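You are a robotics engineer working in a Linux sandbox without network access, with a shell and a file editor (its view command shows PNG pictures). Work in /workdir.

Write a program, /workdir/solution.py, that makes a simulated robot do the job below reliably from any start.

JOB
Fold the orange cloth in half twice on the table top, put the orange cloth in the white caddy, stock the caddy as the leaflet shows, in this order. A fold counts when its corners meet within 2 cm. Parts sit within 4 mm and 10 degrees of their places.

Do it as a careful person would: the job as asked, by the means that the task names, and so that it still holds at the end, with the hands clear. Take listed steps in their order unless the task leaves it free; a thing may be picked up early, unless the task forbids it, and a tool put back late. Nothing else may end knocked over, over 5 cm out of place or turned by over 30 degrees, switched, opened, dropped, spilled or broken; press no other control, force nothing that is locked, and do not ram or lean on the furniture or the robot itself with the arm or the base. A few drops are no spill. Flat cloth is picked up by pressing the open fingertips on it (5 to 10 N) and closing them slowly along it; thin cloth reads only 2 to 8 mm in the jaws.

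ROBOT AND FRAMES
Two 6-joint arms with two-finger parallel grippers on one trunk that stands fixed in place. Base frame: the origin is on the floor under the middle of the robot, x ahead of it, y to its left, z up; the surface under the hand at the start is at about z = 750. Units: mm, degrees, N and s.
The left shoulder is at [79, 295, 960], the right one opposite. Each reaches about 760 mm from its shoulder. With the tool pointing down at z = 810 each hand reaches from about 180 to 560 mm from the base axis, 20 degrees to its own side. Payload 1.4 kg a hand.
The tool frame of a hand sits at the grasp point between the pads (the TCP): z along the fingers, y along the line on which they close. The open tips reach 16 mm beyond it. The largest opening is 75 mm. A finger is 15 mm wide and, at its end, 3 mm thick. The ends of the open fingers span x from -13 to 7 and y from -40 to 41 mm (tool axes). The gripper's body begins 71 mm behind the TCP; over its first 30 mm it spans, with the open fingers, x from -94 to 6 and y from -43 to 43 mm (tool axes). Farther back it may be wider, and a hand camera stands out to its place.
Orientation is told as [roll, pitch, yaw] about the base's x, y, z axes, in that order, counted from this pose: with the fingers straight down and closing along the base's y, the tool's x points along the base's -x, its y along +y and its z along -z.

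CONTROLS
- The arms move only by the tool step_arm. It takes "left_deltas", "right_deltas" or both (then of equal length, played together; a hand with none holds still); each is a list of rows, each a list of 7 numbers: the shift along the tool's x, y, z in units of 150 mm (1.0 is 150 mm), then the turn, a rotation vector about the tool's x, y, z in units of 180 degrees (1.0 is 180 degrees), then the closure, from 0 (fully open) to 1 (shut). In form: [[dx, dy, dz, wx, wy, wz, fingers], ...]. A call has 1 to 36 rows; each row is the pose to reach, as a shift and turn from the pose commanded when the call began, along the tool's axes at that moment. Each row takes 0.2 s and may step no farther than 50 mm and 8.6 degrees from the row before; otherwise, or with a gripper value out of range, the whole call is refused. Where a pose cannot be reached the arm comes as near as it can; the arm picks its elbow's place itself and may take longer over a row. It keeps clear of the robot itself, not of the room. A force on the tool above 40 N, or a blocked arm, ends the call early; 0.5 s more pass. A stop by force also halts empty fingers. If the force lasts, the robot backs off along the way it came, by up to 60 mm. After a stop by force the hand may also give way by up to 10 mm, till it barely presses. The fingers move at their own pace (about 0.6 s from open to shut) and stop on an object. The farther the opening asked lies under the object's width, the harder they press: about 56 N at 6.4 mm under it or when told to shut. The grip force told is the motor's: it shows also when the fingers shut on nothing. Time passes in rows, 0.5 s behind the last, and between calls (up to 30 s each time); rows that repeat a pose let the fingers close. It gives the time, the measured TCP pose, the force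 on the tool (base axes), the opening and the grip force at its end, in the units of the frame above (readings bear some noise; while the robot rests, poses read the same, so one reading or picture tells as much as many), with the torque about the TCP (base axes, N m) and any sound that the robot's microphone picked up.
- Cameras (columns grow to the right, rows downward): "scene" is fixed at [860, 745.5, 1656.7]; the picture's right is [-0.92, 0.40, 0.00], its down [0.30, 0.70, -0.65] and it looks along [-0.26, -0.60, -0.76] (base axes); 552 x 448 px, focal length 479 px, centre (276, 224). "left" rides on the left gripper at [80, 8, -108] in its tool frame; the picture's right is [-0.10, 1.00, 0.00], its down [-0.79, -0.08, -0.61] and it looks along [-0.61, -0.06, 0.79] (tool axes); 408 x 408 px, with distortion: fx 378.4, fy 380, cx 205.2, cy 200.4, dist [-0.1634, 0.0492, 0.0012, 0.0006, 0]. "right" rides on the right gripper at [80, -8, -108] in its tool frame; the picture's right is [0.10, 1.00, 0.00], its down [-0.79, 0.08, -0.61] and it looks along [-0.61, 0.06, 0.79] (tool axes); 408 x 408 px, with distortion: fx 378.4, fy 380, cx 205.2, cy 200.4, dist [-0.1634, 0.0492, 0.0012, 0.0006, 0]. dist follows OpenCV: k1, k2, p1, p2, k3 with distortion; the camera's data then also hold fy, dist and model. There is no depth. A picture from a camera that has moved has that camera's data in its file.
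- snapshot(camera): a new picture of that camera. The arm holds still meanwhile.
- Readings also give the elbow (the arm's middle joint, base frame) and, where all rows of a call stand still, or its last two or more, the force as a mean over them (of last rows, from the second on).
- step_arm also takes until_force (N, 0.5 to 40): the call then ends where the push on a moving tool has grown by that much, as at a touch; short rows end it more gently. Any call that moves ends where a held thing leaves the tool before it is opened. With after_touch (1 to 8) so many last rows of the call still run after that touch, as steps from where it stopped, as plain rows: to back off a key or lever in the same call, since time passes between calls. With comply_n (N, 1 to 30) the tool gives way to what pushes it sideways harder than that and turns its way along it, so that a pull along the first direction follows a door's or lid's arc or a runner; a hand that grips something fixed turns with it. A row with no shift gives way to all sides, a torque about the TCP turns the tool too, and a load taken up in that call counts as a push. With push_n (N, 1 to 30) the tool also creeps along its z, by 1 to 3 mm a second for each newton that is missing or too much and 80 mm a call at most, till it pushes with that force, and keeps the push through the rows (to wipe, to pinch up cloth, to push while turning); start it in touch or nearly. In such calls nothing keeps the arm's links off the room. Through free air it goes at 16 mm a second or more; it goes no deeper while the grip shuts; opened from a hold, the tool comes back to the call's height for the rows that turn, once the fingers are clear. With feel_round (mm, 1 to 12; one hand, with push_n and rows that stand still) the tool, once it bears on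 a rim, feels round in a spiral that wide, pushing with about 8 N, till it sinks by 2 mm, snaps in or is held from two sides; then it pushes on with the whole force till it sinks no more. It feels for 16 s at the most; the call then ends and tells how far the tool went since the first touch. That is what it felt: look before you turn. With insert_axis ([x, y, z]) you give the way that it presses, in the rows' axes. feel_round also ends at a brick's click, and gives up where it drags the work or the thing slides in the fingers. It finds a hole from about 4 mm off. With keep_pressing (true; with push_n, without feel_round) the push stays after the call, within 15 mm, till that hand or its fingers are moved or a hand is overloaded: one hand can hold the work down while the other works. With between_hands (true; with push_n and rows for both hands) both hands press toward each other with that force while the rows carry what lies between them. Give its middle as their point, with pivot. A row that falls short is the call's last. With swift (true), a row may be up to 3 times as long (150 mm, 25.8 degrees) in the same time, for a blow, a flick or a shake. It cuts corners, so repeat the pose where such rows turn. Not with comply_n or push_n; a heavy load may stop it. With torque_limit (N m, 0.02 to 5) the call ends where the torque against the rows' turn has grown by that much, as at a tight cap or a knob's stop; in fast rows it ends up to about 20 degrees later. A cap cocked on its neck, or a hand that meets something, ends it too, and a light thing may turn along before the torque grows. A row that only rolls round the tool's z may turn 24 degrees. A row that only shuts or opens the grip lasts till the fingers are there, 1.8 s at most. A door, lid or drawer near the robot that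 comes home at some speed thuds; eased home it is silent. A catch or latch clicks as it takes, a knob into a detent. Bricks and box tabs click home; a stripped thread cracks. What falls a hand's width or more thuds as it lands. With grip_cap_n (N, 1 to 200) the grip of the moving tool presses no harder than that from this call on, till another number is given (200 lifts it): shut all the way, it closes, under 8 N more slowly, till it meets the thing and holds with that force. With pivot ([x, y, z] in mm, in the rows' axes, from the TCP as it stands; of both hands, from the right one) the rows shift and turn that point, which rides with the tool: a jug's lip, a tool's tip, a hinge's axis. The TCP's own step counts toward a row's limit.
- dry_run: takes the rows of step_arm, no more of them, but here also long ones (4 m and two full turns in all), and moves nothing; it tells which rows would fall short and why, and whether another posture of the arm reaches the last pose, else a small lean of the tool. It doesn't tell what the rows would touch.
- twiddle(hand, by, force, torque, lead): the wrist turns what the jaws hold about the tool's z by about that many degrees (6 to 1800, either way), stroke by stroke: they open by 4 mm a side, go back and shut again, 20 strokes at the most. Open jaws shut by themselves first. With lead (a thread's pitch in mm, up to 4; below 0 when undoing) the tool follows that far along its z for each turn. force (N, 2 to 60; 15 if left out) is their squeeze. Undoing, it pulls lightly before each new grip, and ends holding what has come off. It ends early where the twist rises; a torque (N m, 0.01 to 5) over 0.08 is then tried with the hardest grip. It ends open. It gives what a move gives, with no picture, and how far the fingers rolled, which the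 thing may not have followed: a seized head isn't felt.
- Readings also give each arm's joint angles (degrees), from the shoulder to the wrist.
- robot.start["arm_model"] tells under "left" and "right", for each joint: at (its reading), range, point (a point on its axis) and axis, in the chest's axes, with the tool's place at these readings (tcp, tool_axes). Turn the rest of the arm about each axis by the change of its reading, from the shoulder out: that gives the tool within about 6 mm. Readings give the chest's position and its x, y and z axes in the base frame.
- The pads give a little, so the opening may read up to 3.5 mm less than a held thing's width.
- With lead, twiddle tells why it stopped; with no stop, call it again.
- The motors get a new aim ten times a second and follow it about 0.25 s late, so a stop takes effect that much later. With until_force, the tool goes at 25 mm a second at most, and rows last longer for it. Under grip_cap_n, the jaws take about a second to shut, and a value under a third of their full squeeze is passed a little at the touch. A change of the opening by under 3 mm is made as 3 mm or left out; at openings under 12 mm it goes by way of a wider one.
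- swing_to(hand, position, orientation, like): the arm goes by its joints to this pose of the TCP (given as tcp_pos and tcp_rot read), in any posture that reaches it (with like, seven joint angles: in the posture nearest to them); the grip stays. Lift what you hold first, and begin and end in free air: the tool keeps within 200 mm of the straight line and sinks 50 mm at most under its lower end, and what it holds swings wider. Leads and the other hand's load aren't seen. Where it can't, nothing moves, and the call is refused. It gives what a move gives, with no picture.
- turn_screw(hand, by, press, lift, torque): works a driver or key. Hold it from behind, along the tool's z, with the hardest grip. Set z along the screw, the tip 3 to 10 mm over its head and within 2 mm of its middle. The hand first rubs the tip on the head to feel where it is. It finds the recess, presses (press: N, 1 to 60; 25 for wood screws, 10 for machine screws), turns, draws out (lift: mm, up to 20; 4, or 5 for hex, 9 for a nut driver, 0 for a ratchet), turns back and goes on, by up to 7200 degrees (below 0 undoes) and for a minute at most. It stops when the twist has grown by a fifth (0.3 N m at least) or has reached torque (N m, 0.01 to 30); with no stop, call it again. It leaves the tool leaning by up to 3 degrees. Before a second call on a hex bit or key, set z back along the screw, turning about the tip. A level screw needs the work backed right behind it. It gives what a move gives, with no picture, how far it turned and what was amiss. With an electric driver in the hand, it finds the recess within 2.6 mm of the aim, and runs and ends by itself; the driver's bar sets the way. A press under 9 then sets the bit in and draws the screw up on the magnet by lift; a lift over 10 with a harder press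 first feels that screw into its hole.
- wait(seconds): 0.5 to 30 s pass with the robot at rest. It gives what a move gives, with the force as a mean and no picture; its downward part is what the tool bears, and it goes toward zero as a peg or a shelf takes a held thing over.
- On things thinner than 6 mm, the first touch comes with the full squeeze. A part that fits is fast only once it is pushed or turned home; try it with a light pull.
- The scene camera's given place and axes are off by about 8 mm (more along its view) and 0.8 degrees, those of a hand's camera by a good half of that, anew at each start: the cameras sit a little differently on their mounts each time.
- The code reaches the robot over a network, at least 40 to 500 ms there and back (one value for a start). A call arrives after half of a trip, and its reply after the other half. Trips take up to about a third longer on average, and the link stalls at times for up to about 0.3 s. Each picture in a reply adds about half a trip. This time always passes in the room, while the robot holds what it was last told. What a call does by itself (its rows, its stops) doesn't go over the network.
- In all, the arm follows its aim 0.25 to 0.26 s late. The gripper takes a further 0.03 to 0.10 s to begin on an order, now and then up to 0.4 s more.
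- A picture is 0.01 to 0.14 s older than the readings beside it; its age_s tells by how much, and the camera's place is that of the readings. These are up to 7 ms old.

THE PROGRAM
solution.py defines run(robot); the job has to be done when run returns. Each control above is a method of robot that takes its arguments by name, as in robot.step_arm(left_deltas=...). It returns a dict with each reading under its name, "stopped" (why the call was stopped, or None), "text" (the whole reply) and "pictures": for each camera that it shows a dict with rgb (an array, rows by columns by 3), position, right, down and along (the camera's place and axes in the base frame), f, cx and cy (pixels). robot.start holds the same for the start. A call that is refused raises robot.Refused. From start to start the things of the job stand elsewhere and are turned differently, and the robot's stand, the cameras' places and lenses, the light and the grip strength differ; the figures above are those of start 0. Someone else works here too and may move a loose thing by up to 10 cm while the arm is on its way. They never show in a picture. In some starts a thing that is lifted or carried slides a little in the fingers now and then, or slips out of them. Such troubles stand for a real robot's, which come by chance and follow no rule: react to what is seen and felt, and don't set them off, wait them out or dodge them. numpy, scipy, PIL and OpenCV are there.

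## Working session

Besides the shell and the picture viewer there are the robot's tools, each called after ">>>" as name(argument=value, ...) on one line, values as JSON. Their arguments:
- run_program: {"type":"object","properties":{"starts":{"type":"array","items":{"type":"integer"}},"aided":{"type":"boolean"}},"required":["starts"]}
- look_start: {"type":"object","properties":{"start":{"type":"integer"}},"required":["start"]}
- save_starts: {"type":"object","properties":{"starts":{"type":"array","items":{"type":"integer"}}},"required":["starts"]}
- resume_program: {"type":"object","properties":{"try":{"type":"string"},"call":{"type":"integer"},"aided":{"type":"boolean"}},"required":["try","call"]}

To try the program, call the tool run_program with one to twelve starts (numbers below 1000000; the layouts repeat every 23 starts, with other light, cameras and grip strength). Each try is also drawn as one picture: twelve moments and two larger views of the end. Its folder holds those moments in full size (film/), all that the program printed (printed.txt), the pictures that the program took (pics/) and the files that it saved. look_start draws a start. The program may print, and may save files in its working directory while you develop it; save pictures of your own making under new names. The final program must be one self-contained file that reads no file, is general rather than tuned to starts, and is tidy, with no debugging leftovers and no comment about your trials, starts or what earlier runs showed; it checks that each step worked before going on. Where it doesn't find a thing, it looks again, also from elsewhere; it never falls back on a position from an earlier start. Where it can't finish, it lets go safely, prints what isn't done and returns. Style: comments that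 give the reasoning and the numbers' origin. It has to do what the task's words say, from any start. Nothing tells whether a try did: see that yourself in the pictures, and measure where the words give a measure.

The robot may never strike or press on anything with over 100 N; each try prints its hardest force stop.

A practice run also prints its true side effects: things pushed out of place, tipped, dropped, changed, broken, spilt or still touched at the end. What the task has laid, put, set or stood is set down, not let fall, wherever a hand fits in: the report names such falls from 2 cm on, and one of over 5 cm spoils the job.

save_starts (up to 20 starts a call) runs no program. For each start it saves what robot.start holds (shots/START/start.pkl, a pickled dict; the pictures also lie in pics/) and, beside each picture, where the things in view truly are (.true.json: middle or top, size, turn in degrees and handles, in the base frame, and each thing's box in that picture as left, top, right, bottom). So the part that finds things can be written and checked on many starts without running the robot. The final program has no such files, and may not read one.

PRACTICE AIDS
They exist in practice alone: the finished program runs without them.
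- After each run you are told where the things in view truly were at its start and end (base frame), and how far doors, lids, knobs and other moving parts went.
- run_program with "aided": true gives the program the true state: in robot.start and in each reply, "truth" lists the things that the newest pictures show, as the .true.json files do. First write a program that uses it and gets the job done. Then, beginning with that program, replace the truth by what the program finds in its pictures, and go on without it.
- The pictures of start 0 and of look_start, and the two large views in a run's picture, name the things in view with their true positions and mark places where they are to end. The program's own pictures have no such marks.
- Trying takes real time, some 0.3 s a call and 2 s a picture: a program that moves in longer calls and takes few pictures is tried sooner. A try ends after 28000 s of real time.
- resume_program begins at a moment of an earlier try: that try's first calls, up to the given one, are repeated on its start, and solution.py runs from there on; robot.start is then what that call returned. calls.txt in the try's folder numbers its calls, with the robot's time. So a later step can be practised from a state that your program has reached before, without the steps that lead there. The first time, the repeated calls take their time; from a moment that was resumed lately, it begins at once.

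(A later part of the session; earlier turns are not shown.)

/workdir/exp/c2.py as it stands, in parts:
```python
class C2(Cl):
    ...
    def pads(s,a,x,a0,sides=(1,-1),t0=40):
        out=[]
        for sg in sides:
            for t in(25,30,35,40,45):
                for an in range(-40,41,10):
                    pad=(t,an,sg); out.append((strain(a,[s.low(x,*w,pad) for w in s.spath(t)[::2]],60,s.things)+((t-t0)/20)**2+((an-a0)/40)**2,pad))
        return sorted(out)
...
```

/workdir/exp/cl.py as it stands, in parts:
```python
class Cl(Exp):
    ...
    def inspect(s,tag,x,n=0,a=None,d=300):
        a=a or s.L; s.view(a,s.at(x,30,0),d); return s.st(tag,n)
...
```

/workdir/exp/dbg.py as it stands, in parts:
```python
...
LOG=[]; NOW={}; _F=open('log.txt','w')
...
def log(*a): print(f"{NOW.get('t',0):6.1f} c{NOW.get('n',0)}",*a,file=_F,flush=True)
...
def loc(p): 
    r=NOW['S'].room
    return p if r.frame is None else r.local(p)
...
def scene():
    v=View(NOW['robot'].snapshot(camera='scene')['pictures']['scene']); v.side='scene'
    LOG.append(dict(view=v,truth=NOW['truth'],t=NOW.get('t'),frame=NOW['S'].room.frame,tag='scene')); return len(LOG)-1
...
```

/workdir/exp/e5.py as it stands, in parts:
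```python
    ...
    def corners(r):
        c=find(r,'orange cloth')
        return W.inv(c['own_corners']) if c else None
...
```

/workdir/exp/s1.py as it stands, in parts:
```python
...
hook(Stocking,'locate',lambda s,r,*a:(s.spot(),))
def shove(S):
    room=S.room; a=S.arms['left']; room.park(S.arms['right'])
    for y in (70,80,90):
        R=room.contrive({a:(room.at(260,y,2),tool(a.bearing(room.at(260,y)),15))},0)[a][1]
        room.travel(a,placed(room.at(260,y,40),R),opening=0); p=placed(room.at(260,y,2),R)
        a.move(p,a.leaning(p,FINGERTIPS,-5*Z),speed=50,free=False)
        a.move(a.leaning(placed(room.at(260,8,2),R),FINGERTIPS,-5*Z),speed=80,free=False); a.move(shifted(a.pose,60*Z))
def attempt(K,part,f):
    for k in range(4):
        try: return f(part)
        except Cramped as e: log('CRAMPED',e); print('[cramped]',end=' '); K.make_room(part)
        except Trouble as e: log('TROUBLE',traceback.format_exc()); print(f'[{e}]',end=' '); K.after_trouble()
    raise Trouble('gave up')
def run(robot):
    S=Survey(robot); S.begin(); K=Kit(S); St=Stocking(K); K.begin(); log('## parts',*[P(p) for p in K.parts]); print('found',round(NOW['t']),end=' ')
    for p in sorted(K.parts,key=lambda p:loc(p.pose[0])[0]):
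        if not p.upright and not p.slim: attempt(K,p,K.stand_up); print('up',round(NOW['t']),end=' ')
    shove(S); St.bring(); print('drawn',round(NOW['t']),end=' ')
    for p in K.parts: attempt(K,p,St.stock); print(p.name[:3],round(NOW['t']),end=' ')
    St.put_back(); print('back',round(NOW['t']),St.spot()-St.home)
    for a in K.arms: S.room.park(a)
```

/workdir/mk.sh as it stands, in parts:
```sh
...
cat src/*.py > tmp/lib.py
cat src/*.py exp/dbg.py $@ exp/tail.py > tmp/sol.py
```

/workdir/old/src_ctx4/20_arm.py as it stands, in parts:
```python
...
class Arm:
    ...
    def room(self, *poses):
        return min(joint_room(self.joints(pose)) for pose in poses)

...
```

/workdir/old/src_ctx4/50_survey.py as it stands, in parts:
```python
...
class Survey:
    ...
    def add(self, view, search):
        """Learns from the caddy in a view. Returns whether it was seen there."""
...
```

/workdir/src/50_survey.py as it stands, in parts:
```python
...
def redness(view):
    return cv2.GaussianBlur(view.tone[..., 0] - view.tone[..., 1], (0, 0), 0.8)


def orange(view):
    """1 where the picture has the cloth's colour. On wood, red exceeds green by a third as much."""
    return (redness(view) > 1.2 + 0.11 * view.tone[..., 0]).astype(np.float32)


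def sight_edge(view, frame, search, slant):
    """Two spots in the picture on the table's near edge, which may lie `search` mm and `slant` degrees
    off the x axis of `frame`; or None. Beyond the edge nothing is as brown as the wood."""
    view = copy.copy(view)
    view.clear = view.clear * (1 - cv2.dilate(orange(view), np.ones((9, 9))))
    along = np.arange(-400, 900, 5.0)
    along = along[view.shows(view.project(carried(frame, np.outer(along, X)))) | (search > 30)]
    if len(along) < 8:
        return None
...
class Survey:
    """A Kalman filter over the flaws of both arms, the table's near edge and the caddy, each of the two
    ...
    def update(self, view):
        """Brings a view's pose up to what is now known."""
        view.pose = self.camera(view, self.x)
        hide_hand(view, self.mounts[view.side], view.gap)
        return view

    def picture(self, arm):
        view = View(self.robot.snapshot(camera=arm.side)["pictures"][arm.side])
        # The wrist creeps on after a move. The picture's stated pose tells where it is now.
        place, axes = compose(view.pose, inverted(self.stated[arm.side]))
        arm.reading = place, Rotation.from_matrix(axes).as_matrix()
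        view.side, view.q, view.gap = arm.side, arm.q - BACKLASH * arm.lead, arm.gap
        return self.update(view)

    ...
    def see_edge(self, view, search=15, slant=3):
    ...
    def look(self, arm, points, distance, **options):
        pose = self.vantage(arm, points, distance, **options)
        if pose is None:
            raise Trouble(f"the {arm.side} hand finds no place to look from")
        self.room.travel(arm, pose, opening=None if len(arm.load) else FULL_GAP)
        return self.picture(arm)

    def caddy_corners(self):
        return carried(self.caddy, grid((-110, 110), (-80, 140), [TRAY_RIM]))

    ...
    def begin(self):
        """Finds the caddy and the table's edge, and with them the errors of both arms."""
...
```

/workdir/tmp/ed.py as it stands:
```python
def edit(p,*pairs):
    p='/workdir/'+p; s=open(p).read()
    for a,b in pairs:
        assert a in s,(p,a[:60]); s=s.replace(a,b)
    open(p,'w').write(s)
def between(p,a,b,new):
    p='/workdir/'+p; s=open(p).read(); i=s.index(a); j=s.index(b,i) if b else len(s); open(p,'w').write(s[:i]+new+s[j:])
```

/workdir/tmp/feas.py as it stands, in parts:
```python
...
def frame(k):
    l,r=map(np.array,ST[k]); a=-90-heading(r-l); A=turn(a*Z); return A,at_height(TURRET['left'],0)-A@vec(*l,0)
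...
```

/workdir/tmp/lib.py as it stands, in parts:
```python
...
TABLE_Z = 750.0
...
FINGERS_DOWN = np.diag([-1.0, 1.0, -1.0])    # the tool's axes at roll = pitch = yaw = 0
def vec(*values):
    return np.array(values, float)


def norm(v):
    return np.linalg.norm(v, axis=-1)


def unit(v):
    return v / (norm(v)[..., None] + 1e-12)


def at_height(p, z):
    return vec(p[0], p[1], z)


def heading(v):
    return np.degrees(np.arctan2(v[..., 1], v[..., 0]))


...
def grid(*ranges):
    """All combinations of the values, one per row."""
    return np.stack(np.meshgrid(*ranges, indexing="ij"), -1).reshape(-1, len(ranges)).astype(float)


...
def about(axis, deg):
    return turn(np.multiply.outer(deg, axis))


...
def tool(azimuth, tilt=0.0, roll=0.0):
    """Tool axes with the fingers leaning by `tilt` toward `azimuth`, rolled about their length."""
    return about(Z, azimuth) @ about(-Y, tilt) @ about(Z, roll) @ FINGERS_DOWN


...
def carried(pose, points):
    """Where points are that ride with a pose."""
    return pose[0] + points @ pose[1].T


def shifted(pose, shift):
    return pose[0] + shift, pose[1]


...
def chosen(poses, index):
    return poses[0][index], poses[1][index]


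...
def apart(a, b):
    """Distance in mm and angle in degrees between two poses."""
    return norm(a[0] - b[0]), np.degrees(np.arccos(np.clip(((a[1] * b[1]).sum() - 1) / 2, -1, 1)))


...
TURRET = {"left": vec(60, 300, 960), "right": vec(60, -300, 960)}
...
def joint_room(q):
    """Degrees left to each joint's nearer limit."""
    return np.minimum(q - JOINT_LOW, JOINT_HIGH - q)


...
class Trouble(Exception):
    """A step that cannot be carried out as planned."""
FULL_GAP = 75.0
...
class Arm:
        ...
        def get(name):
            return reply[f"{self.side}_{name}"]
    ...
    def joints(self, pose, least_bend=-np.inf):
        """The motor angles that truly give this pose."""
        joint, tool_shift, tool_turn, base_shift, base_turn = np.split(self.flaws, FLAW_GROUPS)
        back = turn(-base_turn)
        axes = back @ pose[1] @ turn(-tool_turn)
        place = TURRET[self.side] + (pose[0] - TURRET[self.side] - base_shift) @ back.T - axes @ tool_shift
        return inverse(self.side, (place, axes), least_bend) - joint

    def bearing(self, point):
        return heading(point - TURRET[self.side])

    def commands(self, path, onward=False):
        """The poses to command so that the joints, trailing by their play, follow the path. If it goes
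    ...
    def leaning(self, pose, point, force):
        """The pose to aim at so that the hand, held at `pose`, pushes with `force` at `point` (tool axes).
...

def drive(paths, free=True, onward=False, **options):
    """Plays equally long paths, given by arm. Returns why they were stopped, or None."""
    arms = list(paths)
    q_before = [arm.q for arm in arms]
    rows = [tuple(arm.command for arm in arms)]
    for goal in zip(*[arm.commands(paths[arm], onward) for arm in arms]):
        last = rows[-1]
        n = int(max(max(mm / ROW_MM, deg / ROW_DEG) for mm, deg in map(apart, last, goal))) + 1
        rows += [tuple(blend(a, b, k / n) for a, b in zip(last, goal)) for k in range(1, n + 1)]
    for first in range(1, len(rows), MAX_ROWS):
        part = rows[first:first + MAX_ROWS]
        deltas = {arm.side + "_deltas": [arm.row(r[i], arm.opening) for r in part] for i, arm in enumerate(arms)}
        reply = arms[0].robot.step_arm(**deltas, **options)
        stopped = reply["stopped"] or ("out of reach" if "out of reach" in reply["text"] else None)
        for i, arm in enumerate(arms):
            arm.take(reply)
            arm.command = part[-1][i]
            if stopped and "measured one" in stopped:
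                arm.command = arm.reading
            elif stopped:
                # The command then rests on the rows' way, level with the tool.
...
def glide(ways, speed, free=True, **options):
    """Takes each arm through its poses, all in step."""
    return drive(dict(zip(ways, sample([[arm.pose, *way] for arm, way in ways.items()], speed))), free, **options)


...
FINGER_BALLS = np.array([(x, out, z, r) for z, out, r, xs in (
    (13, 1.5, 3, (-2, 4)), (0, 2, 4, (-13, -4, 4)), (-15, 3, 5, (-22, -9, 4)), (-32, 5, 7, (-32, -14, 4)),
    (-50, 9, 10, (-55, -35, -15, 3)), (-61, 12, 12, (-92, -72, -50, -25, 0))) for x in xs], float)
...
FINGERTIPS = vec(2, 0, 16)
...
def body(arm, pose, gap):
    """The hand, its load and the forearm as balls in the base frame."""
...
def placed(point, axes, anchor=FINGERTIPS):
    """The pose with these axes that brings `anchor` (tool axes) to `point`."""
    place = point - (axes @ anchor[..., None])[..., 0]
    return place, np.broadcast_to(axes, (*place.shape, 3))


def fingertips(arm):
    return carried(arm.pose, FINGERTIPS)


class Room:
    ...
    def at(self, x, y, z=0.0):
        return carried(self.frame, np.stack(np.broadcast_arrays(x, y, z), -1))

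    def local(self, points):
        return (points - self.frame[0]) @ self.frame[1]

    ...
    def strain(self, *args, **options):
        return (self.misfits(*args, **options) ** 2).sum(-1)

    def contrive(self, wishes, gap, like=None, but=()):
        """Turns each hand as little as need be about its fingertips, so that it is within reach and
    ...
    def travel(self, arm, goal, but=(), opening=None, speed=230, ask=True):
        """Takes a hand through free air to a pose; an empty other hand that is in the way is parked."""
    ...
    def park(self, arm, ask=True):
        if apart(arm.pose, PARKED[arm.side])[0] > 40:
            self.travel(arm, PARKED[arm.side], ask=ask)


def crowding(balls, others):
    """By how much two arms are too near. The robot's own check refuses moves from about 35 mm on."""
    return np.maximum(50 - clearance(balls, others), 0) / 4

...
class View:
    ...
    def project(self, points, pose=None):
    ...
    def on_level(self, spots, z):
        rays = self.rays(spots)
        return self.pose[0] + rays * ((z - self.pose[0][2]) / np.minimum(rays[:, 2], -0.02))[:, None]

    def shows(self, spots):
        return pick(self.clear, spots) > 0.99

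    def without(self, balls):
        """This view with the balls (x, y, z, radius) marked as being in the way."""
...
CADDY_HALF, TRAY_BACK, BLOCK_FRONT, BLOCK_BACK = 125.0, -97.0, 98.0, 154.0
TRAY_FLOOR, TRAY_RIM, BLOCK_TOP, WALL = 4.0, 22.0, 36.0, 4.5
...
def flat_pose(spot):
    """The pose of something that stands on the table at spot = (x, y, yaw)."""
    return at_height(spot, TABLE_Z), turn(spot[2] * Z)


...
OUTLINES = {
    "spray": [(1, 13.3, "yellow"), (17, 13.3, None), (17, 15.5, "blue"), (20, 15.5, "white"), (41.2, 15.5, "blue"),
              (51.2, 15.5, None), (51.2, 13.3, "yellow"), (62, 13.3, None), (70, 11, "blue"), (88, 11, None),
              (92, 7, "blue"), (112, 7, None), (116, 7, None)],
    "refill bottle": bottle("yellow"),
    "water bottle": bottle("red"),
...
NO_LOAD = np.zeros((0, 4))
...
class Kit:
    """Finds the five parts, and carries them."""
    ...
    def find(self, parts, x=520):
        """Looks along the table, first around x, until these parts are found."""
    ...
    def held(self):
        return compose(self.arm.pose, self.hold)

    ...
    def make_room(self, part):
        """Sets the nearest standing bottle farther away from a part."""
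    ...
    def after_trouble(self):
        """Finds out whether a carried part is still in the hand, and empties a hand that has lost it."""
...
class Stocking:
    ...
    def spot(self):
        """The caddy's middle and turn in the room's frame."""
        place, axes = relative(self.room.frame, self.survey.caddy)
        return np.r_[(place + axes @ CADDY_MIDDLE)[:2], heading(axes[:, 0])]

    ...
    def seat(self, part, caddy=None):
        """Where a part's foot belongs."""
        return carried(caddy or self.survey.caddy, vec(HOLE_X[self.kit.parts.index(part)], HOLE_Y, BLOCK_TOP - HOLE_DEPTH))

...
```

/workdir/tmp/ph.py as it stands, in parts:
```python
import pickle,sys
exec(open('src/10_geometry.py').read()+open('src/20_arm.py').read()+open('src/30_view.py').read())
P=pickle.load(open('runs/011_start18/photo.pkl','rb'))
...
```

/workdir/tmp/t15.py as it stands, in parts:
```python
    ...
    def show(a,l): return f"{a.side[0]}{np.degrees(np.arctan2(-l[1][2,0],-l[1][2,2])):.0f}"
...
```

```bash
cd /workdir; cat > src/70_cloth.py <<'E'


# ------------------------------------------------------------------ seeing the cloth

CLOTH, LAYER = 246.0, 6.0    # its side and its thickness
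LEFT, RIGHT, NEAR, FAR = -1, 1, -1, 1


def cloth_rim(view, room, top):
    """The outline of a cloth that is `top` high: points (x, y) in the room's frame, and their outward normals."""
    mask = cv2.morphologyEx(orange(view) * view.clear, cv2.MORPH_OPEN, np.ones((3, 3)))
    mask = cv2.morphologyEx(mask, cv2.MORPH_CLOSE, np.ones((5, 5))).astype(np.uint8)
    contours = cv2.findContours(mask, cv2.RETR_EXTERNAL, cv2.CHAIN_APPROX_NONE)[0]
    rim = [np.zeros((0, 4))]

    def outward(points):
        return unit(np.roll(points, -5, 0) - np.roll(points, 5, 0)) @ vec((0, 1), (-1, 0))

    for contour in contours:
        if cv2.contourArea(contour) > max(300, 0.2 * max(map(cv2.contourArea, contours))):
            spots = contour[:, 0] + 0.5 * outward(contour[:, 0].astype(float))
            # The camera sees the foot of an edge that faces it, and the top of one that faces away.
            foot, brink = [room.local(view.on_level(spots, TABLE_Z + z))[:, :2] for z in (2, top - 2)]
            normals = -outward(foot)
            facing = (normals * (room.local(view.pose[0])[:2] - foot)).sum(1) > 0
            rim.append(np.c_[np.where(facing[:, None], foot, brink), normals][view.shows(spots + 4 * outward(spots))])
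    return np.hsplit(np.vstack(rim), 2)


def cloth_corner(rim, side, end=NEAR):
    """Where a side's edge and the near or far edge of an outline meet, or None."""
    points, normals = rim
    if len(points) < 30:
        return None
    tip = points[(points @ (side, end)).argmax()]
    lines = []
    for out in ((0, end), (side, 0)):
        on = points[(normals @ out > 0.8) & (abs(norm(points - tip) - 29) < 25)]
        if len(on) < 10 or norm(np.ptp(on, axis=0)) < 14:
            return None
        lines.append(cv2.fitLine(on.astype(np.float32), cv2.DIST_HUBER, 0.7, 0.01, 0.001).reshape(2, 2))
    (a, on_a), (b, on_b) = lines
    if abs(a @ b) > 0.6:
        return None
    corner = on_a + a * np.linalg.solve(np.c_[a, -b], on_b - on_a)[0]
    return corner.astype(float) if norm(corner - tip) < 20 else None


# ------------------------------------------------------------------ folding the cloth

# Pinched up from the flat, the cloth comes with a pleat of any depth, too uncertain for corners that are to
# meet. So it is slid a little over the table's edge and taken by its faces. A finger needs 13 mm of it;
# from 20 mm on, it droops.
OVERHANG = 16.0
INSET = 22.0    # mm from a corner to the fingers that hold it
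PRESS = 4.0     # N on the cloth, to slide it
CLOTH_LEFT = CADDY_HALF + 17    # where its left edge is to be: beside the caddy, far from the parts


class Cloth:
    """Both folds bring the corners to the table's near edge, where a hand can take them again.
    A hand's `jaws` are (slant, lean, camera): see `axes`."""

    def __init__(self, kit):
        self.kit, self.survey, self.room = kit, kit.survey, kit.room
        self.hands = {LEFT: self.survey.arms["left"], RIGHT: self.survey.arms["right"]}
        self.layers = 1
        self.corners = vec((CLOTH_LEFT, 0), (CLOTH_LEFT + CLOTH, 0))    # the near ones, left and right
        self.hooks = {}    # by arm: the side of the corner that it holds, and that corner from its fingertips

    @property
    def top(self):
        return self.layers * LAYER

    def corner(self, side):
        return self.corners[(side + 1) // 2]

    def tip(self, arm):
        return self.room.local(fingertips(arm))

    def rim(self, view):
        other = self.room.other(self.survey.arms[view.side])
        return cloth_rim(view.without(np.vstack([self.kit.balls(), body(other, other.pose, other.gap)])), self.room, self.top)

    def measure(self, depth=60):
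        """Looks for the two near corners. Returns the outline seen, which is to reach `depth` mm in."""
        width = CLOTH / (2 if self.layers == 4 else 1)
        aims, found, views = self.corners, {}, []
        for attempt in range(6):
            points = self.room.at(*(aims[:, None] + grid((-20, 20), (-10, depth))).reshape(-1, 2).T)
            arms = sorted(self.kit.arms, key=lambda arm: norm(points.mean(0) - TURRET[arm.side]))
            self.room.park(arms[1])
            views.append(self.survey.look(arms[0], points, 130 + 0.85 * width + 40 * attempt, earlier=views))
            self.survey.see_edge(views[-1])
            rim = self.rim(views[-1])
            seen = {side: cloth_corner(rim, side) for side in (LEFT, RIGHT)}
            found.update({side: corner for side, corner in seen.items() if corner is not None})
            if len(found) == 2 and abs(norm(found[RIGHT] - found[LEFT]) - width) < 25 + 10 * attempt:
                self.corners = vec(found[LEFT], found[RIGHT])
                return rim
            # Look again where the cloth was seen, or farther along.
            aims = vec(*np.percentile(rim[0], (3, 97), axis=0)) if len(rim[0]) else aims + (150 * (-1) ** attempt, 50)
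            aims[:, 1] = aims[:, 1].min()
        raise Trouble("the cloth's corners were not found")

    def choose(self, options):
        """For one arm or both: of many ways, given by arm as (poses by way and moment, gap, costs), those that
        suit best together. Returns the total cost and their numbers by arm."""
        best, balls, costs = {}, [], []
        for arm, (poses, gap, cost) in options.items():
            rooms = joint_room(arm.joints(poses))
            cost = cost + (np.maximum(20 - rooms, 0) ** 2).sum(-1).mean(-1) / 200 + (np.maximum(6 - rooms, 0) ** 2).sum((1, 2))
            tried = np.argsort(cost)[:120]
            cost[tried] += self.room.strain(arm, chosen(poses, tried), gap, (self.room.other(arm).side,)).sum(1) / 3
            best[arm] = tried[np.argsort(cost[tried])[:25]]
            balls.append(body(arm, chosen(poses, best[arm]), gap)[..., len(FINGER_BALLS):, :])
            costs.append(cost[best[arm]])
        total = costs[0]
        if len(options) == 2:
            total = costs[0][:, None] + costs[1] + [(crowding(one, balls[1]) ** 2).sum((1, 2)) / 3 for one in balls[0]]
        return total.min(), {arm: best[arm][i] for arm, i in zip(best, np.unravel_index(total.argmin(), total.shape))}

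    def approach(self, poses, openings):
        if len(poses) == 1:
            self.room.park(self.room.other(next(iter(poses))))
        for number, arm in enumerate(sorted(poses, key=lambda arm: apart(arm.pose, poses[arm])[0])):
            self.room.travel(arm, poses[arm], opening=openings[arm], ask=number == 0)

    def drag(self, starts, ends):
        """Presses shut fingertips on the cloth at one or two places, and slides these to their ends."""
        turns = grid(range(-60, 61, 30), range(-10, 31, 10), range(-105, 106, 15))

        def option(arm, i):
            points = self.room.at(*vec(starts[i], starts[i], ends[i]).T, self.top + vec(35, -4, -4))
            axes = tool(arm.bearing(points[1]) + turns[:, 0], turns[:, 1], turns[:, 2])
            return placed(points, axes[:, None]), 0, (turns[:, 1] / 25) ** 2 + (turns[:, 0] / 100) ** 2

        teams = [self.kit.arms] if len(starts) == 2 else [[arm] for arm in self.kit.arms]
        teams = [{arm: option(arm, i) for i, arm in enumerate(team)} for team in teams]
        (_, numbers), team = min(((self.choose(team), team) for team in teams), key=lambda pair: pair[0][0])
        hovers, presses = [{arm: chosen(team[arm][0], (numbers[arm], moment)) for arm in team} for moment in (0, 1)]
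        self.approach(hovers, dict.fromkeys(team, 0))
        glide({arm: [shifted(pose, 12 * Z), pose, arm.leaning(pose, FINGERTIPS, -PRESS * Z)]
               for arm, pose in presses.items()}, 45, free=False)
        shifts = {arm: self.room.at(*end) - self.room.at(*start) for arm, start, end in zip(team, starts, ends)}
        goals = {arm: fingertips(arm) + shift for arm, shift in shifts.items()}
        # The soft arm lags by 10 to 20 mm. It is led on bit by bit, as too much overhang cannot be undone.
        glide({arm: [arm.leaning(placed(goals[arm], presses[arm][1]), FINGERTIPS, PRESS * (0.4 * unit(shift) - Z))]
               for arm, shift in shifts.items()}, 45, free=False)
        for _ in range(5):
            rests = {arm: at_height(goals[arm] - fingertips(arm), 0) for arm in team}
            if max(abs(rest @ self.room.frame[1][:, 1]) for rest in rests.values()) < 1.8:
                break
            glide({arm: [shifted(arm.pose, 0.85 * rest)] for arm, rest in rests.items()}, 30, free=False, onward=True)
        glide({arm: [arm.leaning(arm.pose, FINGERTIPS, -PRESS * Z)] for arm in team}, 60, free=False)
        glide({arm: [shifted(arm.pose, 10 * Z), shifted(arm.pose, 60 * Z)] for arm in team}, 70)

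    def bring(self, ys, slacks):
        """Slides the cloth until its near corners are at these y, give or take the slacks."""
        for attempt in range(6):
            self.measure()
            along = unit(self.corners[1] - self.corners[0])
            width = norm(self.corners[1] - self.corners[0])
            if self.layers == 4:    # one hand is all that fits; it serves the corner with the least slack
                shares = vec(0.75 - 0.5 * np.argmax(slacks))
                goals = self.corners + (0, (ys - self.corners[:, 1])[np.argmin(slacks)])
            else:
                shares = vec(0.17, 0.83)
                goals = np.c_[CLOTH_LEFT + vec(0, width), ys]
            off = abs(goals - self.corners)
            if (off[:, 1] < np.add(slacks, 0.5 * attempt)).all() and off[:, 0].mean() < 15 + 5 * attempt:
                return
            starts, ends = [corners[0] + np.outer(shares, corners[1] - corners[0]) for corners in (self.corners, goals)]
            inward = np.maximum(16 - np.minimum(starts, ends)[:, 1:], 25)    # the fingers stay over the table
            self.drag(starts + inward * (-along[1], along[0]), ends + inward * (0, 1))
        raise Trouble("the cloth could not be slid to the table's edge")

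    def axes(self, jaws):
        """Tool axes with one finger above the other: they point into the table, `slant` degrees from the
        vertical, and `lean` to the right along their pads. The `camera` is on that side of them."""
        slant, lean, camera = np.moveaxis(np.asarray(jaws, float), -1, 0)
        return self.room.frame[1] @ about(X, slant) @ about(-Y, lean) @ about(Z, 90 + 90 * camera) @ FINGERS_DOWN

    def jaw_pose(self, points, gaps, jaws):
        """The poses that bring the lower fingertip to points in the room's frame."""
        axes = self.axes(jaws)
        anchors = FINGERTIPS + (np.asarray(jaws)[..., 2] * gaps / 2)[..., None] * Y
        return placed(carried(self.room.frame, points), axes, anchors)

    def scoop_way(self, x, slant):
        """Rows (x, y, z, gap) for the lower fingertip: from above, down past the overhang, in under it and up.
        The upper one stays off the cloth to the last, or it would rake more of it in."""
        rise, clear = np.sin(np.radians(slant))[..., None], self.top + 8
        low = -np.minimum(22, FULL_GAP * rise - clear + 2)
        ys = vec(-OVERHANG - 16, -OVERHANG - 16, -OVERHANG - 16, -11, -9, -4, -2)
        zs = np.where(np.isin(np.arange(7), (2, 3)), low, vec(60, 15, 0, 0, -8, 1, 4))
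        gaps = np.clip((clear - np.where(np.arange(7) < 2, low, zs)) / rise, 12, FULL_GAP)
        return np.stack(np.broadcast_arrays(x, ys, zs, gaps), -1)

    def scooping(self, x, cameras=(LEFT, RIGHT)):
        """All jaws worth trying for a scoop at x, their poses on its way, and how ill they suit it."""
        jaws = grid(range(25, 51, 5), range(-30, 31, 10), cameras)
        jaws = jaws[FULL_GAP * np.sin(np.radians(jaws[:, 0])) > self.top + 18]
        way = self.scoop_way(x, jaws[:, 0])[:, [0, 2, 3, 6]]
        return jaws, self.jaw_pose(way[..., :3], way[..., 3], jaws[:, None]), ((jaws[:, 0] - 42) / 15) ** 2

    def trace(self, ways, jaws, speed, free=True):
        """Takes each lower fingertip through its rows (x, y, z, gap), the fingers in step with the arm."""
        spans = np.max([np.maximum(norm(np.diff(way[:, :3], axis=0)), abs(np.diff(way[:, 3])) / 3) for way in ways.values()], 0)
        marks = np.r_[0, np.cumsum(np.ceil(spans / (0.2 * speed)))]
        where = np.r_[1:marks[-1] + 1, marks[-1]]
        paths, openings = {}, {}
        for arm, way in ways.items():
            rows = np.stack([np.interp(where, marks, column) for column in way.T], 1)
            paths[arm] = list(zip(*self.jaw_pose(rows[:, :3], rows[:, 3], jaws[arm])))
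            openings[arm] = np.interp(where - 1, marks, way[:, 3])    # the arm follows a row later than they do
        return drive(paths, free, openings=openings)

    def scoop(self, takes):
        """Takes corners by their faces; `takes` gives (side, jaws) by arm. Returns whether all are held."""
        jaws = {arm: one for arm, (_, one) in takes.items()}

        def ways():
            return {arm: self.scoop_way(self.corner(side)[0] - side * INSET, one[0]) for arm, (side, one) in takes.items()}

        self.approach({arm: self.jaw_pose(way[0, :3], way[0, 3], jaws[arm]) for arm, way in ways().items()},
                      {arm: way[0, 3] for arm, way in ways().items()})
        for arm, (side, _) in takes.items():
            view = self.survey.picture(arm)
            self.survey.see_edge(view, 8, 1)
            corner = cloth_corner(self.rim(view), side)
            if corner is not None:
                if abs(corner[1] + OVERHANG) > 8 or abs(corner - self.corner(side))[0] > 25:
                    return False    # it has been moved
                self.corner(side)[:] = corner
        stopped = (self.trace({arm: way[:3] for arm, way in ways().items()}, jaws, 80)
                   or self.trace({arm: way[2:] for arm, way in ways().items()}, jaws, 35))
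        if not stopped:
            self.trace({arm: np.vstack([way[-1], way[-1] * (1, 1, 1, 0) + (0, 0, 2, 0)]) for arm, way in ways().items()},
                       jaws, 30, free=False)
            grip({arm: [0, 0] for arm in takes}, grip_cap_n=200)
        # Squeezed, a layer reads about 3 mm. Much more is a turned corner or the table.
        if not stopped and all(0.3 < arm.gap / self.top < 0.5 + 3 / self.top for arm in takes):
            for arm, (side, _) in takes.items():
                self.hooks[arm] = side, self.corner(side) - self.tip(arm)[:2]
                arm.load = vec((*FINGERTIPS, 3))
            return True
        self.trace({arm: np.vstack([np.r_[self.tip(arm), arm.gap], way[-1:0:-1]]) for arm, way in ways().items()}, jaws, 50)
        return False

    def carry(self, wishes, speed):
        """Takes the holding hands' fingertips through (point, axes) by arm, leaning them where they must."""
        like, ways = {arm: arm.pose for arm in self.hooks}, {arm: [] for arm in self.hooks}
        for wish in wishes:
            like = self.room.contrive({arm: (self.room.at(*point), axes) for arm, (point, axes) in wish.items()}, 4, like)
            for arm, pose in like.items():
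                ways[arm].append(pose)
        stopped = glide(ways, speed)
        if stopped or min(arm.gap for arm in ways) < 1:
            raise Trouble(f"the cloth could not be carried: {stopped or 'it slipped out'}")

    def corner_below(self, arm, side, jaws):
        """The lying corner under a hand that holds the cloth, which hides all beyond its lower finger."""
        view = self.survey.picture(arm)
        self.survey.see_edge(view, 8, 1)
        a, b = view.project(carried(arm.pose, vec((0, 16 * jaws[2], 200), (0, 16 * jaws[2], -20))))
        beside = (np.dstack(np.meshgrid(*map(np.arange, view.size))) - a) @ vec(b[1] - a[1], a[0] - b[0]) * jaws[2] > 0
        view.clear = view.clear * beside
        return cloth_corner(self.rim(view), side)

    def let_go(self, jaws):
        """Draws the lower fingers out from under the laid corners; wide open, the upper ones stay off them."""
        ways = {arm: np.r_[self.tip(arm), 0] + vec((0, 0, 0, arm.gap), (0, -4, 1, 24), (0, -16, 2, 55), (0, -45, 8, 55), (0, -55, 50, 55))
                for arm in self.hooks}
        for arm in self.hooks:
            arm.load = NO_LOAD
        self.hooks = {}
        self.trace(ways, jaws, 45, free=False)

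    def lay(self, targets, jaws):
        """Lays the held corners on the lying ones, given as (side, expected place) by arm, and lets go."""
        def above(shift, z):
            # A hook that is let go falls 6 mm farther out than it is long.
            return {arm: ((*(place + vec(side * -abs(self.hooks[arm][1][0]), 6 - self.hooks[arm][1][1]) + shift), self.top + z),
                          self.axes(jaws[arm])) for arm, (side, place) in targets.items()}

        for shift in (25, 55):
            self.carry([above((0, shift), 46)], 70)
            seen = {arm: self.corner_below(arm, side, jaws[arm]) for arm, (side, _) in targets.items()}
            seen = {arm: place for arm, place in seen.items() if place is not None and norm(place - targets[arm][1]) < 45}
            targets.update({arm: (targets[arm][0], place) for arm, place in seen.items()})
            if len(seen) == len(targets):
                break
        self.carry([above((0, 5), 20), above((0, 0), 4)], 45)
        self.let_go(jaws)
        self.layers *= 2
        for side, place in targets.values():
            self.corner(side)[:] = place

    def first_fold(self):
        """The far corners are out of the hands' reach. So the cloth is lifted by its near ones and trailed
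        onto the table, its far corners ending at the edge; then the held ones are brought back onto them."""
        for _ in range(4):
            self.bring((-OVERHANG, -OVERHANG), (3, 3))
            options, choices = {}, {}
            for side, arm in self.hands.items():
                choices[arm], poses, costs = self.scooping(self.corner(side)[0] - side * INSET)
                options[arm] = poses, 60, costs + ((choices[arm][:, 1] + 15 * side) / 40) ** 2 + 0.5 * (choices[arm][:, 2] != side)
            numbers = self.choose(options)[1]
            if self.scoop({arm: (side, choices[arm][numbers[arm]]) for side, arm in self.hands.items()}):
                break
        else:
            raise Trouble("the cloth's corners could not be taken")
        jaws = {arm: np.r_[27, choices[arm][number, 1:]] for arm, number in numbers.items()}
        xs = {arm: self.tip(arm)[0] - side for side, arm in self.hands.items()}

        def through(places, speed):
            self.carry([{arm: ((xs[arm], y, z), self.axes(jaws[arm])) for arm in xs} for y, z in places], speed)

        through([(-12, 45)], 60)
        # Hung clear of the table, it comes up over the edge taut and straight. With the hands 85 mm high
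        # it trails 175 mm behind them.
        through([(-45, 235), (-45, 110)], 110)
        through([(30, 100), (178, 85)], 90)
        through([(120, 95), (78, 82)], 80)
        self.lay({arm: (side, vec(self.corner(side)[0], 3)) for side, arm in self.hands.items()}, jaws)

    def rolling(self, side):
        """The ways to turn the end at this side over onto the other: the jaws that take it, those that lay it,
        the poses between, and how ill they suit it. The camera passes under the hand, off the table."""
        jaws, scoops, costs = self.scooping(self.corner(side)[0] - side * INSET, (-side,))
        skew = heading(self.corners[1] - self.corners[0])
        laying = np.c_[np.full(len(jaws), 27), -jaws[:, 1] - 2 * skew, -jaws[:, 2]]
        shares = np.linspace(0, 1, 9)
        lift = np.sin(np.pi * shares)
        start, end = np.r_[self.corner(side) + (-side * INSET, OVERHANG), self.top], np.r_[self.corner(-side) + (side * INSET, 40), 40]
        points = start + np.outer(0.5 - 0.5 * np.cos(np.pi * shares), end - start) + np.outer(lift, (0, 5, 80))
        between = jaws[:, None] + shares[:, None] * (laying - jaws)[:, None] * (1, 1, 0)
        between[..., 0] += (75 - between[..., 0]) * lift
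        axes = self.axes(between) @ about(Z, -side * 180 * shares)
        return jaws, laying, (points, axes), scoops, costs + (jaws[:, 1] / 25) ** 2

    def second_fold(self):
        """One hand takes an end by its two corners and turns it over onto the other end."""
        def plan(side):
            jaws, laying, (points, axes), scoops, costs = self.rolling(side)
            ends = self.jaw_pose(at_height(points[-1] - 20 * Y, self.top + 4), 4, laying[:, None])
            poses = tuple(np.concatenate(pair, 1) for pair in zip(scoops, ends))
            cost, numbers = min((self.choose({arm: (poses, 55, costs)}) for arm in self.kit.arms), key=lambda pair: pair[0])
            (arm, number), = numbers.items()
            return cost, side, arm, jaws[number], laying[number], list(zip(points, axes[number]))

        side = min(map(plan, (LEFT, RIGHT)), key=lambda plan: plan[0] + (plan[1] == RIGHT))[1]
        for _ in range(4):
            self.bring((-OVERHANG, -3)[::-side], (3, 9)[::-side])
            _, _, arm, jaws, laying, way = plan(side)
            if self.scoop({arm: (side, jaws)}):
                break
        else:
            raise Trouble("the folded cloth's end could not be taken")
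        self.carry([{arm: wish} for wish in way[1:]], 75)
        self.lay({arm: (-side, self.corner(-side).copy())}, {arm: laying})
        self.corner(side)[:] = self.corner(-side) + (side * CLOTH / 2, 0)
        self.open_side = -side

    def put_in(self):
        """Takes the folded cloth by its four corners and lays it in the caddy's tray."""
        side = self.open_side
        # It is to lie clear of the walls; the hand needs 45 mm behind its fingertips.
        place = self.room.local(carried(self.survey.caddy, vec(30 + side * (CLOTH / 4 - INSET), TRAY_BACK + 48, TRAY_FLOOR + 9)))
        for _ in range(4):
            self.bring((-OVERHANG, -OVERHANG), (30, 3)[::side])
            jaws, scoops, costs = self.scooping(self.corner(side)[0] - side * INSET)
            laying = np.c_[np.full(len(jaws), 45), jaws[:, 1:]]
            ends = self.jaw_pose(place + vec((0, 0, 0), (0, 40, 70)), 20, laying[:, None])
            poses = tuple(np.concatenate(pair, 1) for pair in zip(scoops, ends))
            (arm, number), = min((self.choose({arm: (poses, 40, costs + (jaws[:, 1] / 40) ** 2)}) for arm in self.kit.arms),
                                 key=lambda pair: pair[0])[1].items()
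            if self.scoop({arm: (side, jaws[number])}):
                break
        else:
            raise Trouble("the folded cloth could not be taken")
        x, axes = self.tip(arm)[0], self.axes(laying[number])
        self.carry([{arm: (point, self.axes(jaws[number]))} for point in ((x, 0, 35), (x, 10, 135))], 70)
        self.carry([{arm: (place + (0, 45, 122), axes)}], 110)
        self.carry([{arm: (place + shift, axes)} for shift in ((0, 42, 80), (0, 26, 38), (0, 0, 0))], 55)
        arm.load, self.hooks = NO_LOAD, {}
        way = np.r_[self.tip(arm), 0] + vec((0, 0, 0, arm.gap), (0, -5, -2, 40), (0, -18, 4, 55), (0, -26, 22, 55), (0, -35, 80, 55))
        self.trace({arm: way}, {arm: laying[number]}, 40, free=False)
E
cd tmp; cat > e.py <<'E'
from ed import *
edit('src/20_arm.py',
('''def drive(paths, free=True, onward=False, **options):
    """Plays equally long paths, given by arm. Returns why they were stopped, or None."""''',
'''def drive(paths, free=True, onward=False, openings=None, **options):
    """Plays equally long paths, given by arm, as may be an opening for each pose. Returns why they were
    stopped, or None."""'''),
("""    rows = [tuple(arm.command for arm in arms)]
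    for goal in zip(*[arm.commands(paths[arm], onward) for arm in arms]):
""","""    rows, numbers = [tuple(arm.command for arm in arms)], [0]
    for number, goal in enumerate(zip(*[arm.commands(paths[arm], onward) for arm in arms])):
"""),
("""for k in range(1, n + 1)]
    for first""","""for k in range(1, n + 1)]
        numbers += [number] * n
    for first"""),
("""        deltas = {arm.side + "_deltas": [arm.row(r[i], arm.opening) for r in part] for i, arm in enumerate(arms)}
""","""        deltas = {arm.side + "_deltas": [] for arm in arms}
        for i, arm in enumerate(arms):
            for row, number in zip(part, numbers[first:]):
                arm.opening = openings[arm][number] if openings else arm.opening
                deltas[arm.side + "_deltas"].append(arm.row(row[i], arm.opening))
"""))
between('src/50_survey.py','def orange(view):','def sight_edge(',
'''def orange(view):
    """1 where the picture has the cloth's colour. Its redness is 2.7 to 4.3, the wood's less than half of that."""
    red = redness(view)
    sure = red[(red > 2.4) & (red < 4.8) & (view.tone[..., 0] > 10.5)]
    level = np.median(sure) if len(sure) > 300 else 3.5
    return ((red > 0.68 * level) & (red < 1.5 * level)).astype(np.float32)


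''')
E
python e.py; cd ..; cat > exp/hooks.py <<'E'
TN=dict(zip(OUTLINES,('sealed blue spray','small refill bottle','small water bottle','orange funnel','neck brush')))
def P(part): return None if part.pose is None else (loc(part.pose[0]),part.pose[1][:,2].round(2))
def hook(cls,name,show):
    f=getattr(cls,name)
    def g(s,*a,**k):
        t=time.process_time(); r=f(s,*a,**k); log('##',name,*show(s,r,*a),f'{time.process_time()-t:.1f}s'); return r
    setattr(cls,name,g)
def tl(l): return round(np.degrees(np.arctan2(-l[1][2,0],-l[1][2,2])))
hook(Kit,'check',lambda s,r,p,v,pose,*a:(p.name,round(r[1],2),loc(r[0][0]),r[0][0]-pose[0],p.level))
hook(Kit,'plan',lambda s,r,p,*a:(p.name,r and (r[0].side,tl(r[1]),r[1][0].round(),loc(r[2][0]))))
hook(Kit,'in_hand',lambda s,r,v,*a:(r,s.hold[0],round(heading(s.hold[1][::-2,2]),1),loc(s.held[0])))
hook(Stocking,'sight_seat',lambda s,r,p,*a:(None if r is None else (r-s.seat(p),loc(r)),))
hook(Stocking,'sits',lambda s,r,p,v,*a:(p.name,r))
hook(Stocking,'wall_grip',lambda s,r,*a:(r[0].side,r[1][0],tl(r[1])))
hook(Stocking,'locate',lambda s,r,*a:(s.spot(),))
def true_frame():
    if 'F' not in NOW:
        c=next(c for c in (find(t,'white caddy','top') for t in [NOW['robot'].start.get('truth')]+[e['truth'] for e in LOG]) if c)
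        f=flat_pose(vec(*c['top'][:2],c['yaw'])); NOW['F']=carried(f,-170*Y),f[1]
    return NOW['F']
def TC(truth=None):
    c=find(truth or NOW['truth'],'orange cloth')
    if c is None: return None
    F=true_frame(); C=(vec(*c['own_corners'])-F[0])@F[1]
    if 'idx' not in NOW: NOW['idx']=[int((C[:,:2]@d).argmax()) for d in((-1,-1),(1,-1),(1,1),(-1,1))]
    return C[NOW['idx']]
def TS():
    if not NOW['robot'].start.get('truth'): return ''
    C=TC(); return '' if C is None else 'T '+' '.join(','.join(str(round(x)) for x in c) for c in C)
def state(tag,arm=None):
    if not NOW['robot'].start.get('truth'): return
    if arm: NOW['S'].picture(arm)
    else: scene()
    log('STATE',tag,len(LOG)-1,TS())
def gaps(n):
    C=TC(); return None if C is None else [round(norm((C[i]-C[j])[:2])) for i,j in((0,3),(1,2),(0,1),(2,3),(0,2),(1,3))[:n]]
hook(Cloth,'measure',lambda s,r,*a:(s.corners.ravel(),TS()))
hook(Cloth,'corner_below',lambda s,r,*a:(r,TS()))
hook(Cloth,'choose',lambda s,r,*a:(round(r[0],1),))
hook(Cloth,'drag',lambda s,r,*a:(a[0].ravel(),a[1].ravel()))
_cc=cloth_corner
def cloth_corner(*a):
    r=_cc(*a); log('corner',a[1:],r); return r
_scoop=Cloth.scoop
def scoop(s,takes):
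    r=_scoop(s,takes); log('## scoop',r,[(a.side[0],t[0],t[1],a.gap,s.tip(a),s.hooks.get(a,(0,0))[1]) for a,t in takes.items()]); print('s',*[a.gap for a in takes],end=' ')
    for a in takes: state('scooped',a)
    return r
Cloth.scoop=scoop
_lg=Cloth.let_go
def let_go(s,jaws):
    for a in jaws: state('laid '+str(s.tip(a)),a)
    _lg(s,jaws); state('free',next(iter(jaws)))
Cloth.let_go=let_go
def attempt(K,part,f):
    for k in range(4):
        try: return f(part)
        except Cramped as e: log('CRAMPED',e); print('[cramped]',end=' '); K.make_room(part)
        except Trouble as e: log('TROUBLE',traceback.format_exc()); print(f'[{e}]',end=' '); K.after_trouble()
    raise Trouble('gave up')
E
python - <<'E'
s=open('/workdir/exp/s1.py').read()
open('/workdir/exp/s1.py','w').write(s[s.index('def shove'):s.index('def attempt')]+s[s.index('def run('):])
E
sed -i 's#exp/dbg.py \$@#exp/dbg.py exp/hooks.py $@#' mk.sh
cat > exp/f1.py <<'E'
def run(robot):
    S=Survey(robot); S.begin(); K=Kit(S); K.begin(); log('## parts',*[P(p) for p in K.parts]); print('found',round(NOW['t']),end=' ')
    for p in sorted(K.parts,key=lambda p:loc(p.pose[0])[0]):
        if not p.upright and not p.slim and loc(p.pose[0])[0]<500: attempt(K,p,K.stand_up); print('up',round(NOW['t']),end=' ')
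    C=Cloth(K); C.first_fold(); C.measure(140); print('F1',gaps(2),round(NOW['t']),end=' ')
    C.second_fold(); C.measure(140); print('F2',gaps(6),round(NOW['t']),end=' ')
    C.put_in(); S.look(C.hands[LEFT],S.caddy_corners(),300); log('STATE in',TS()); print('in',gaps(6),round(NOW['t']))
E
cat >> exp/fakes.py <<'E'
def _meas(s,depth=60):
    g=NOW.pop('goal',None)
    if g is not None: s.corners=g
    elif s.layers==1: s.corners=vec((160,10),(403,45))
    S=s.survey; S.look(min(s.kit.arms,key=lambda a:norm(s.room.at(*s.corners.mean(0))-TURRET[a.side])),s.room.at(*s.corners.T),340)
Cloth.measure=_meas
_dr=Cloth.drag
def _drag(s,a,b):
    _dr(s,a,b); import inspect; NOW['goal']=inspect.currentframe().f_back.f_locals['goals']
Cloth.drag=_drag
cloth_corner=lambda *a:None
_ci=Cloth.__init__
def _cinit(s,*a): NOW['C']=s; _ci(s,*a)
Cloth.__init__=_cinit
_g2=grip
def grip(o,**k):
    r=_g2(o,**k)
    for a,rows in o.items():
        if rows[-1]==0 and loc(fingertips(a))[1]<8 and 'C' in NOW: a.gap=NOW['C'].top*.5
    return r
E
./mk.sh exp/f1.py; cd tmp; python - <<'E'
from lib import *
class C: pass
c=C(); c.room=C(); c.room.frame=(np.zeros(3),np.eye(3))
for j in((40,0,-1),(40,20,1)): print(Cloth.axes(c,j).round(2).T.tolist(), Cloth.jaw_pose.__call__)
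E
cd ..; timeout 500 python fake.py 0 1 3 5 6 13 16; grep "## choose\|## scoop" tmp/fk/log.txt | cut -c1-200 | tail -12
```

```text
[[-1.0, 0.0, 0.0], [0.0, 0.77, 0.64], [0.0, 0.64, -0.77]] <method-wrapper '__call__' of function object at 0x7fdd693f7380>
[[0.94, -0.22, 0.26], [-0.0, -0.77, -0.64], [0.34, 0.6, -0.72]] <method-wrapper '__call__' of function object at 0x7fdd693f7380>
found 13 s 3.0 3.0 F1 [242, 246] 85 s 6.0 F2 [242, 246, 248, 216, 338, 334] 148 s 12.0 in [242, 246, 248, 216, 338, 334] 192
0 time 192 cpu 2.5
found 14 s 3.0 3.0 F1 [243, 246] 85 s 6.0 F2 [243, 246, 249, 216, 339, 335] 141 s 12.0 in [243, 246, 249, 216, 339, 335] 186
1 time 186 cpu 2.4
found 12 s 3.0 3.0 F1 [242, 246] 85 s 6.0 F2 [242, 246, 249, 216, 338, 334] 149 s 12.0 in [242, 246, 249, 216, 338, 334] 193
3 time 193 cpu 2.3
found 12 up 42 s 3.0 3.0 F1 [243, 245] 122 s 6.0 F2 [243, 245, 249, 215, 338, 334] 190 s 12.0 in [243, 245, 249, 215, 338, 334] 237
5 time 237 cpu 3.4
found 14 up 41 s 3.0 3.0 F1 [242, 245] 115 s 6.0 F2 [242, 245, 248, 216, 338, 335] 172 s 12.0 in [242, 245, 248, 216, 338, 335] 227
6 time 227 cpu 3.3
found 14 up 42 s 3.0 3.0 F1 [242, 246] 124 s 6.0 F2 [242, 246, 248, 216, 339, 334] 190 s 12.0 in [242, 246, 248, 216, 339, 334] 237
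13 time 237 cpu 4.0
found 15 up 64 s 3.0 3.0 F1 [243, 246] 134 s 6.0 F2 [243, 246, 248, 216, 339, 335] 198 s 12.0 in [243, 246, 248, 216, 339, 335] 248
16 time 248 cpu 9.0
 134.2 c734 ## choose 2763.7 0.0s
 134.2 c734 ## choose 0.3 0.0s
 134.2 c734 ## choose 3113.6 0.0s
 135.6 c736 ## choose 0.0 0.1s
 155.2 c746 ## choose 0.1 0.0s
 155.2 c746 ## choose 2814.7 0.0s
 166.6 c752 ## scoop True [('l', -1, array([40.,  0.,  1.]), 6.0, array([165.7,  -5. ,   1.8]), array([-23.7, -11. ]))]
 199.8 c768 ## choose 0.0 0.0s
 199.8 c768 ## choose 0.0 0.0s
 218.3 c777 ## choose 1.5 0.0s
 218.3 c777 ## choose 2203.9 0.0s
 230.1 c783 ## scoop True [('l', 1, array([35.,  0.,  1.]), 12.0, array([365.8,  -3.8,   2.2]), array([ 21.7, -12.2]))]
```

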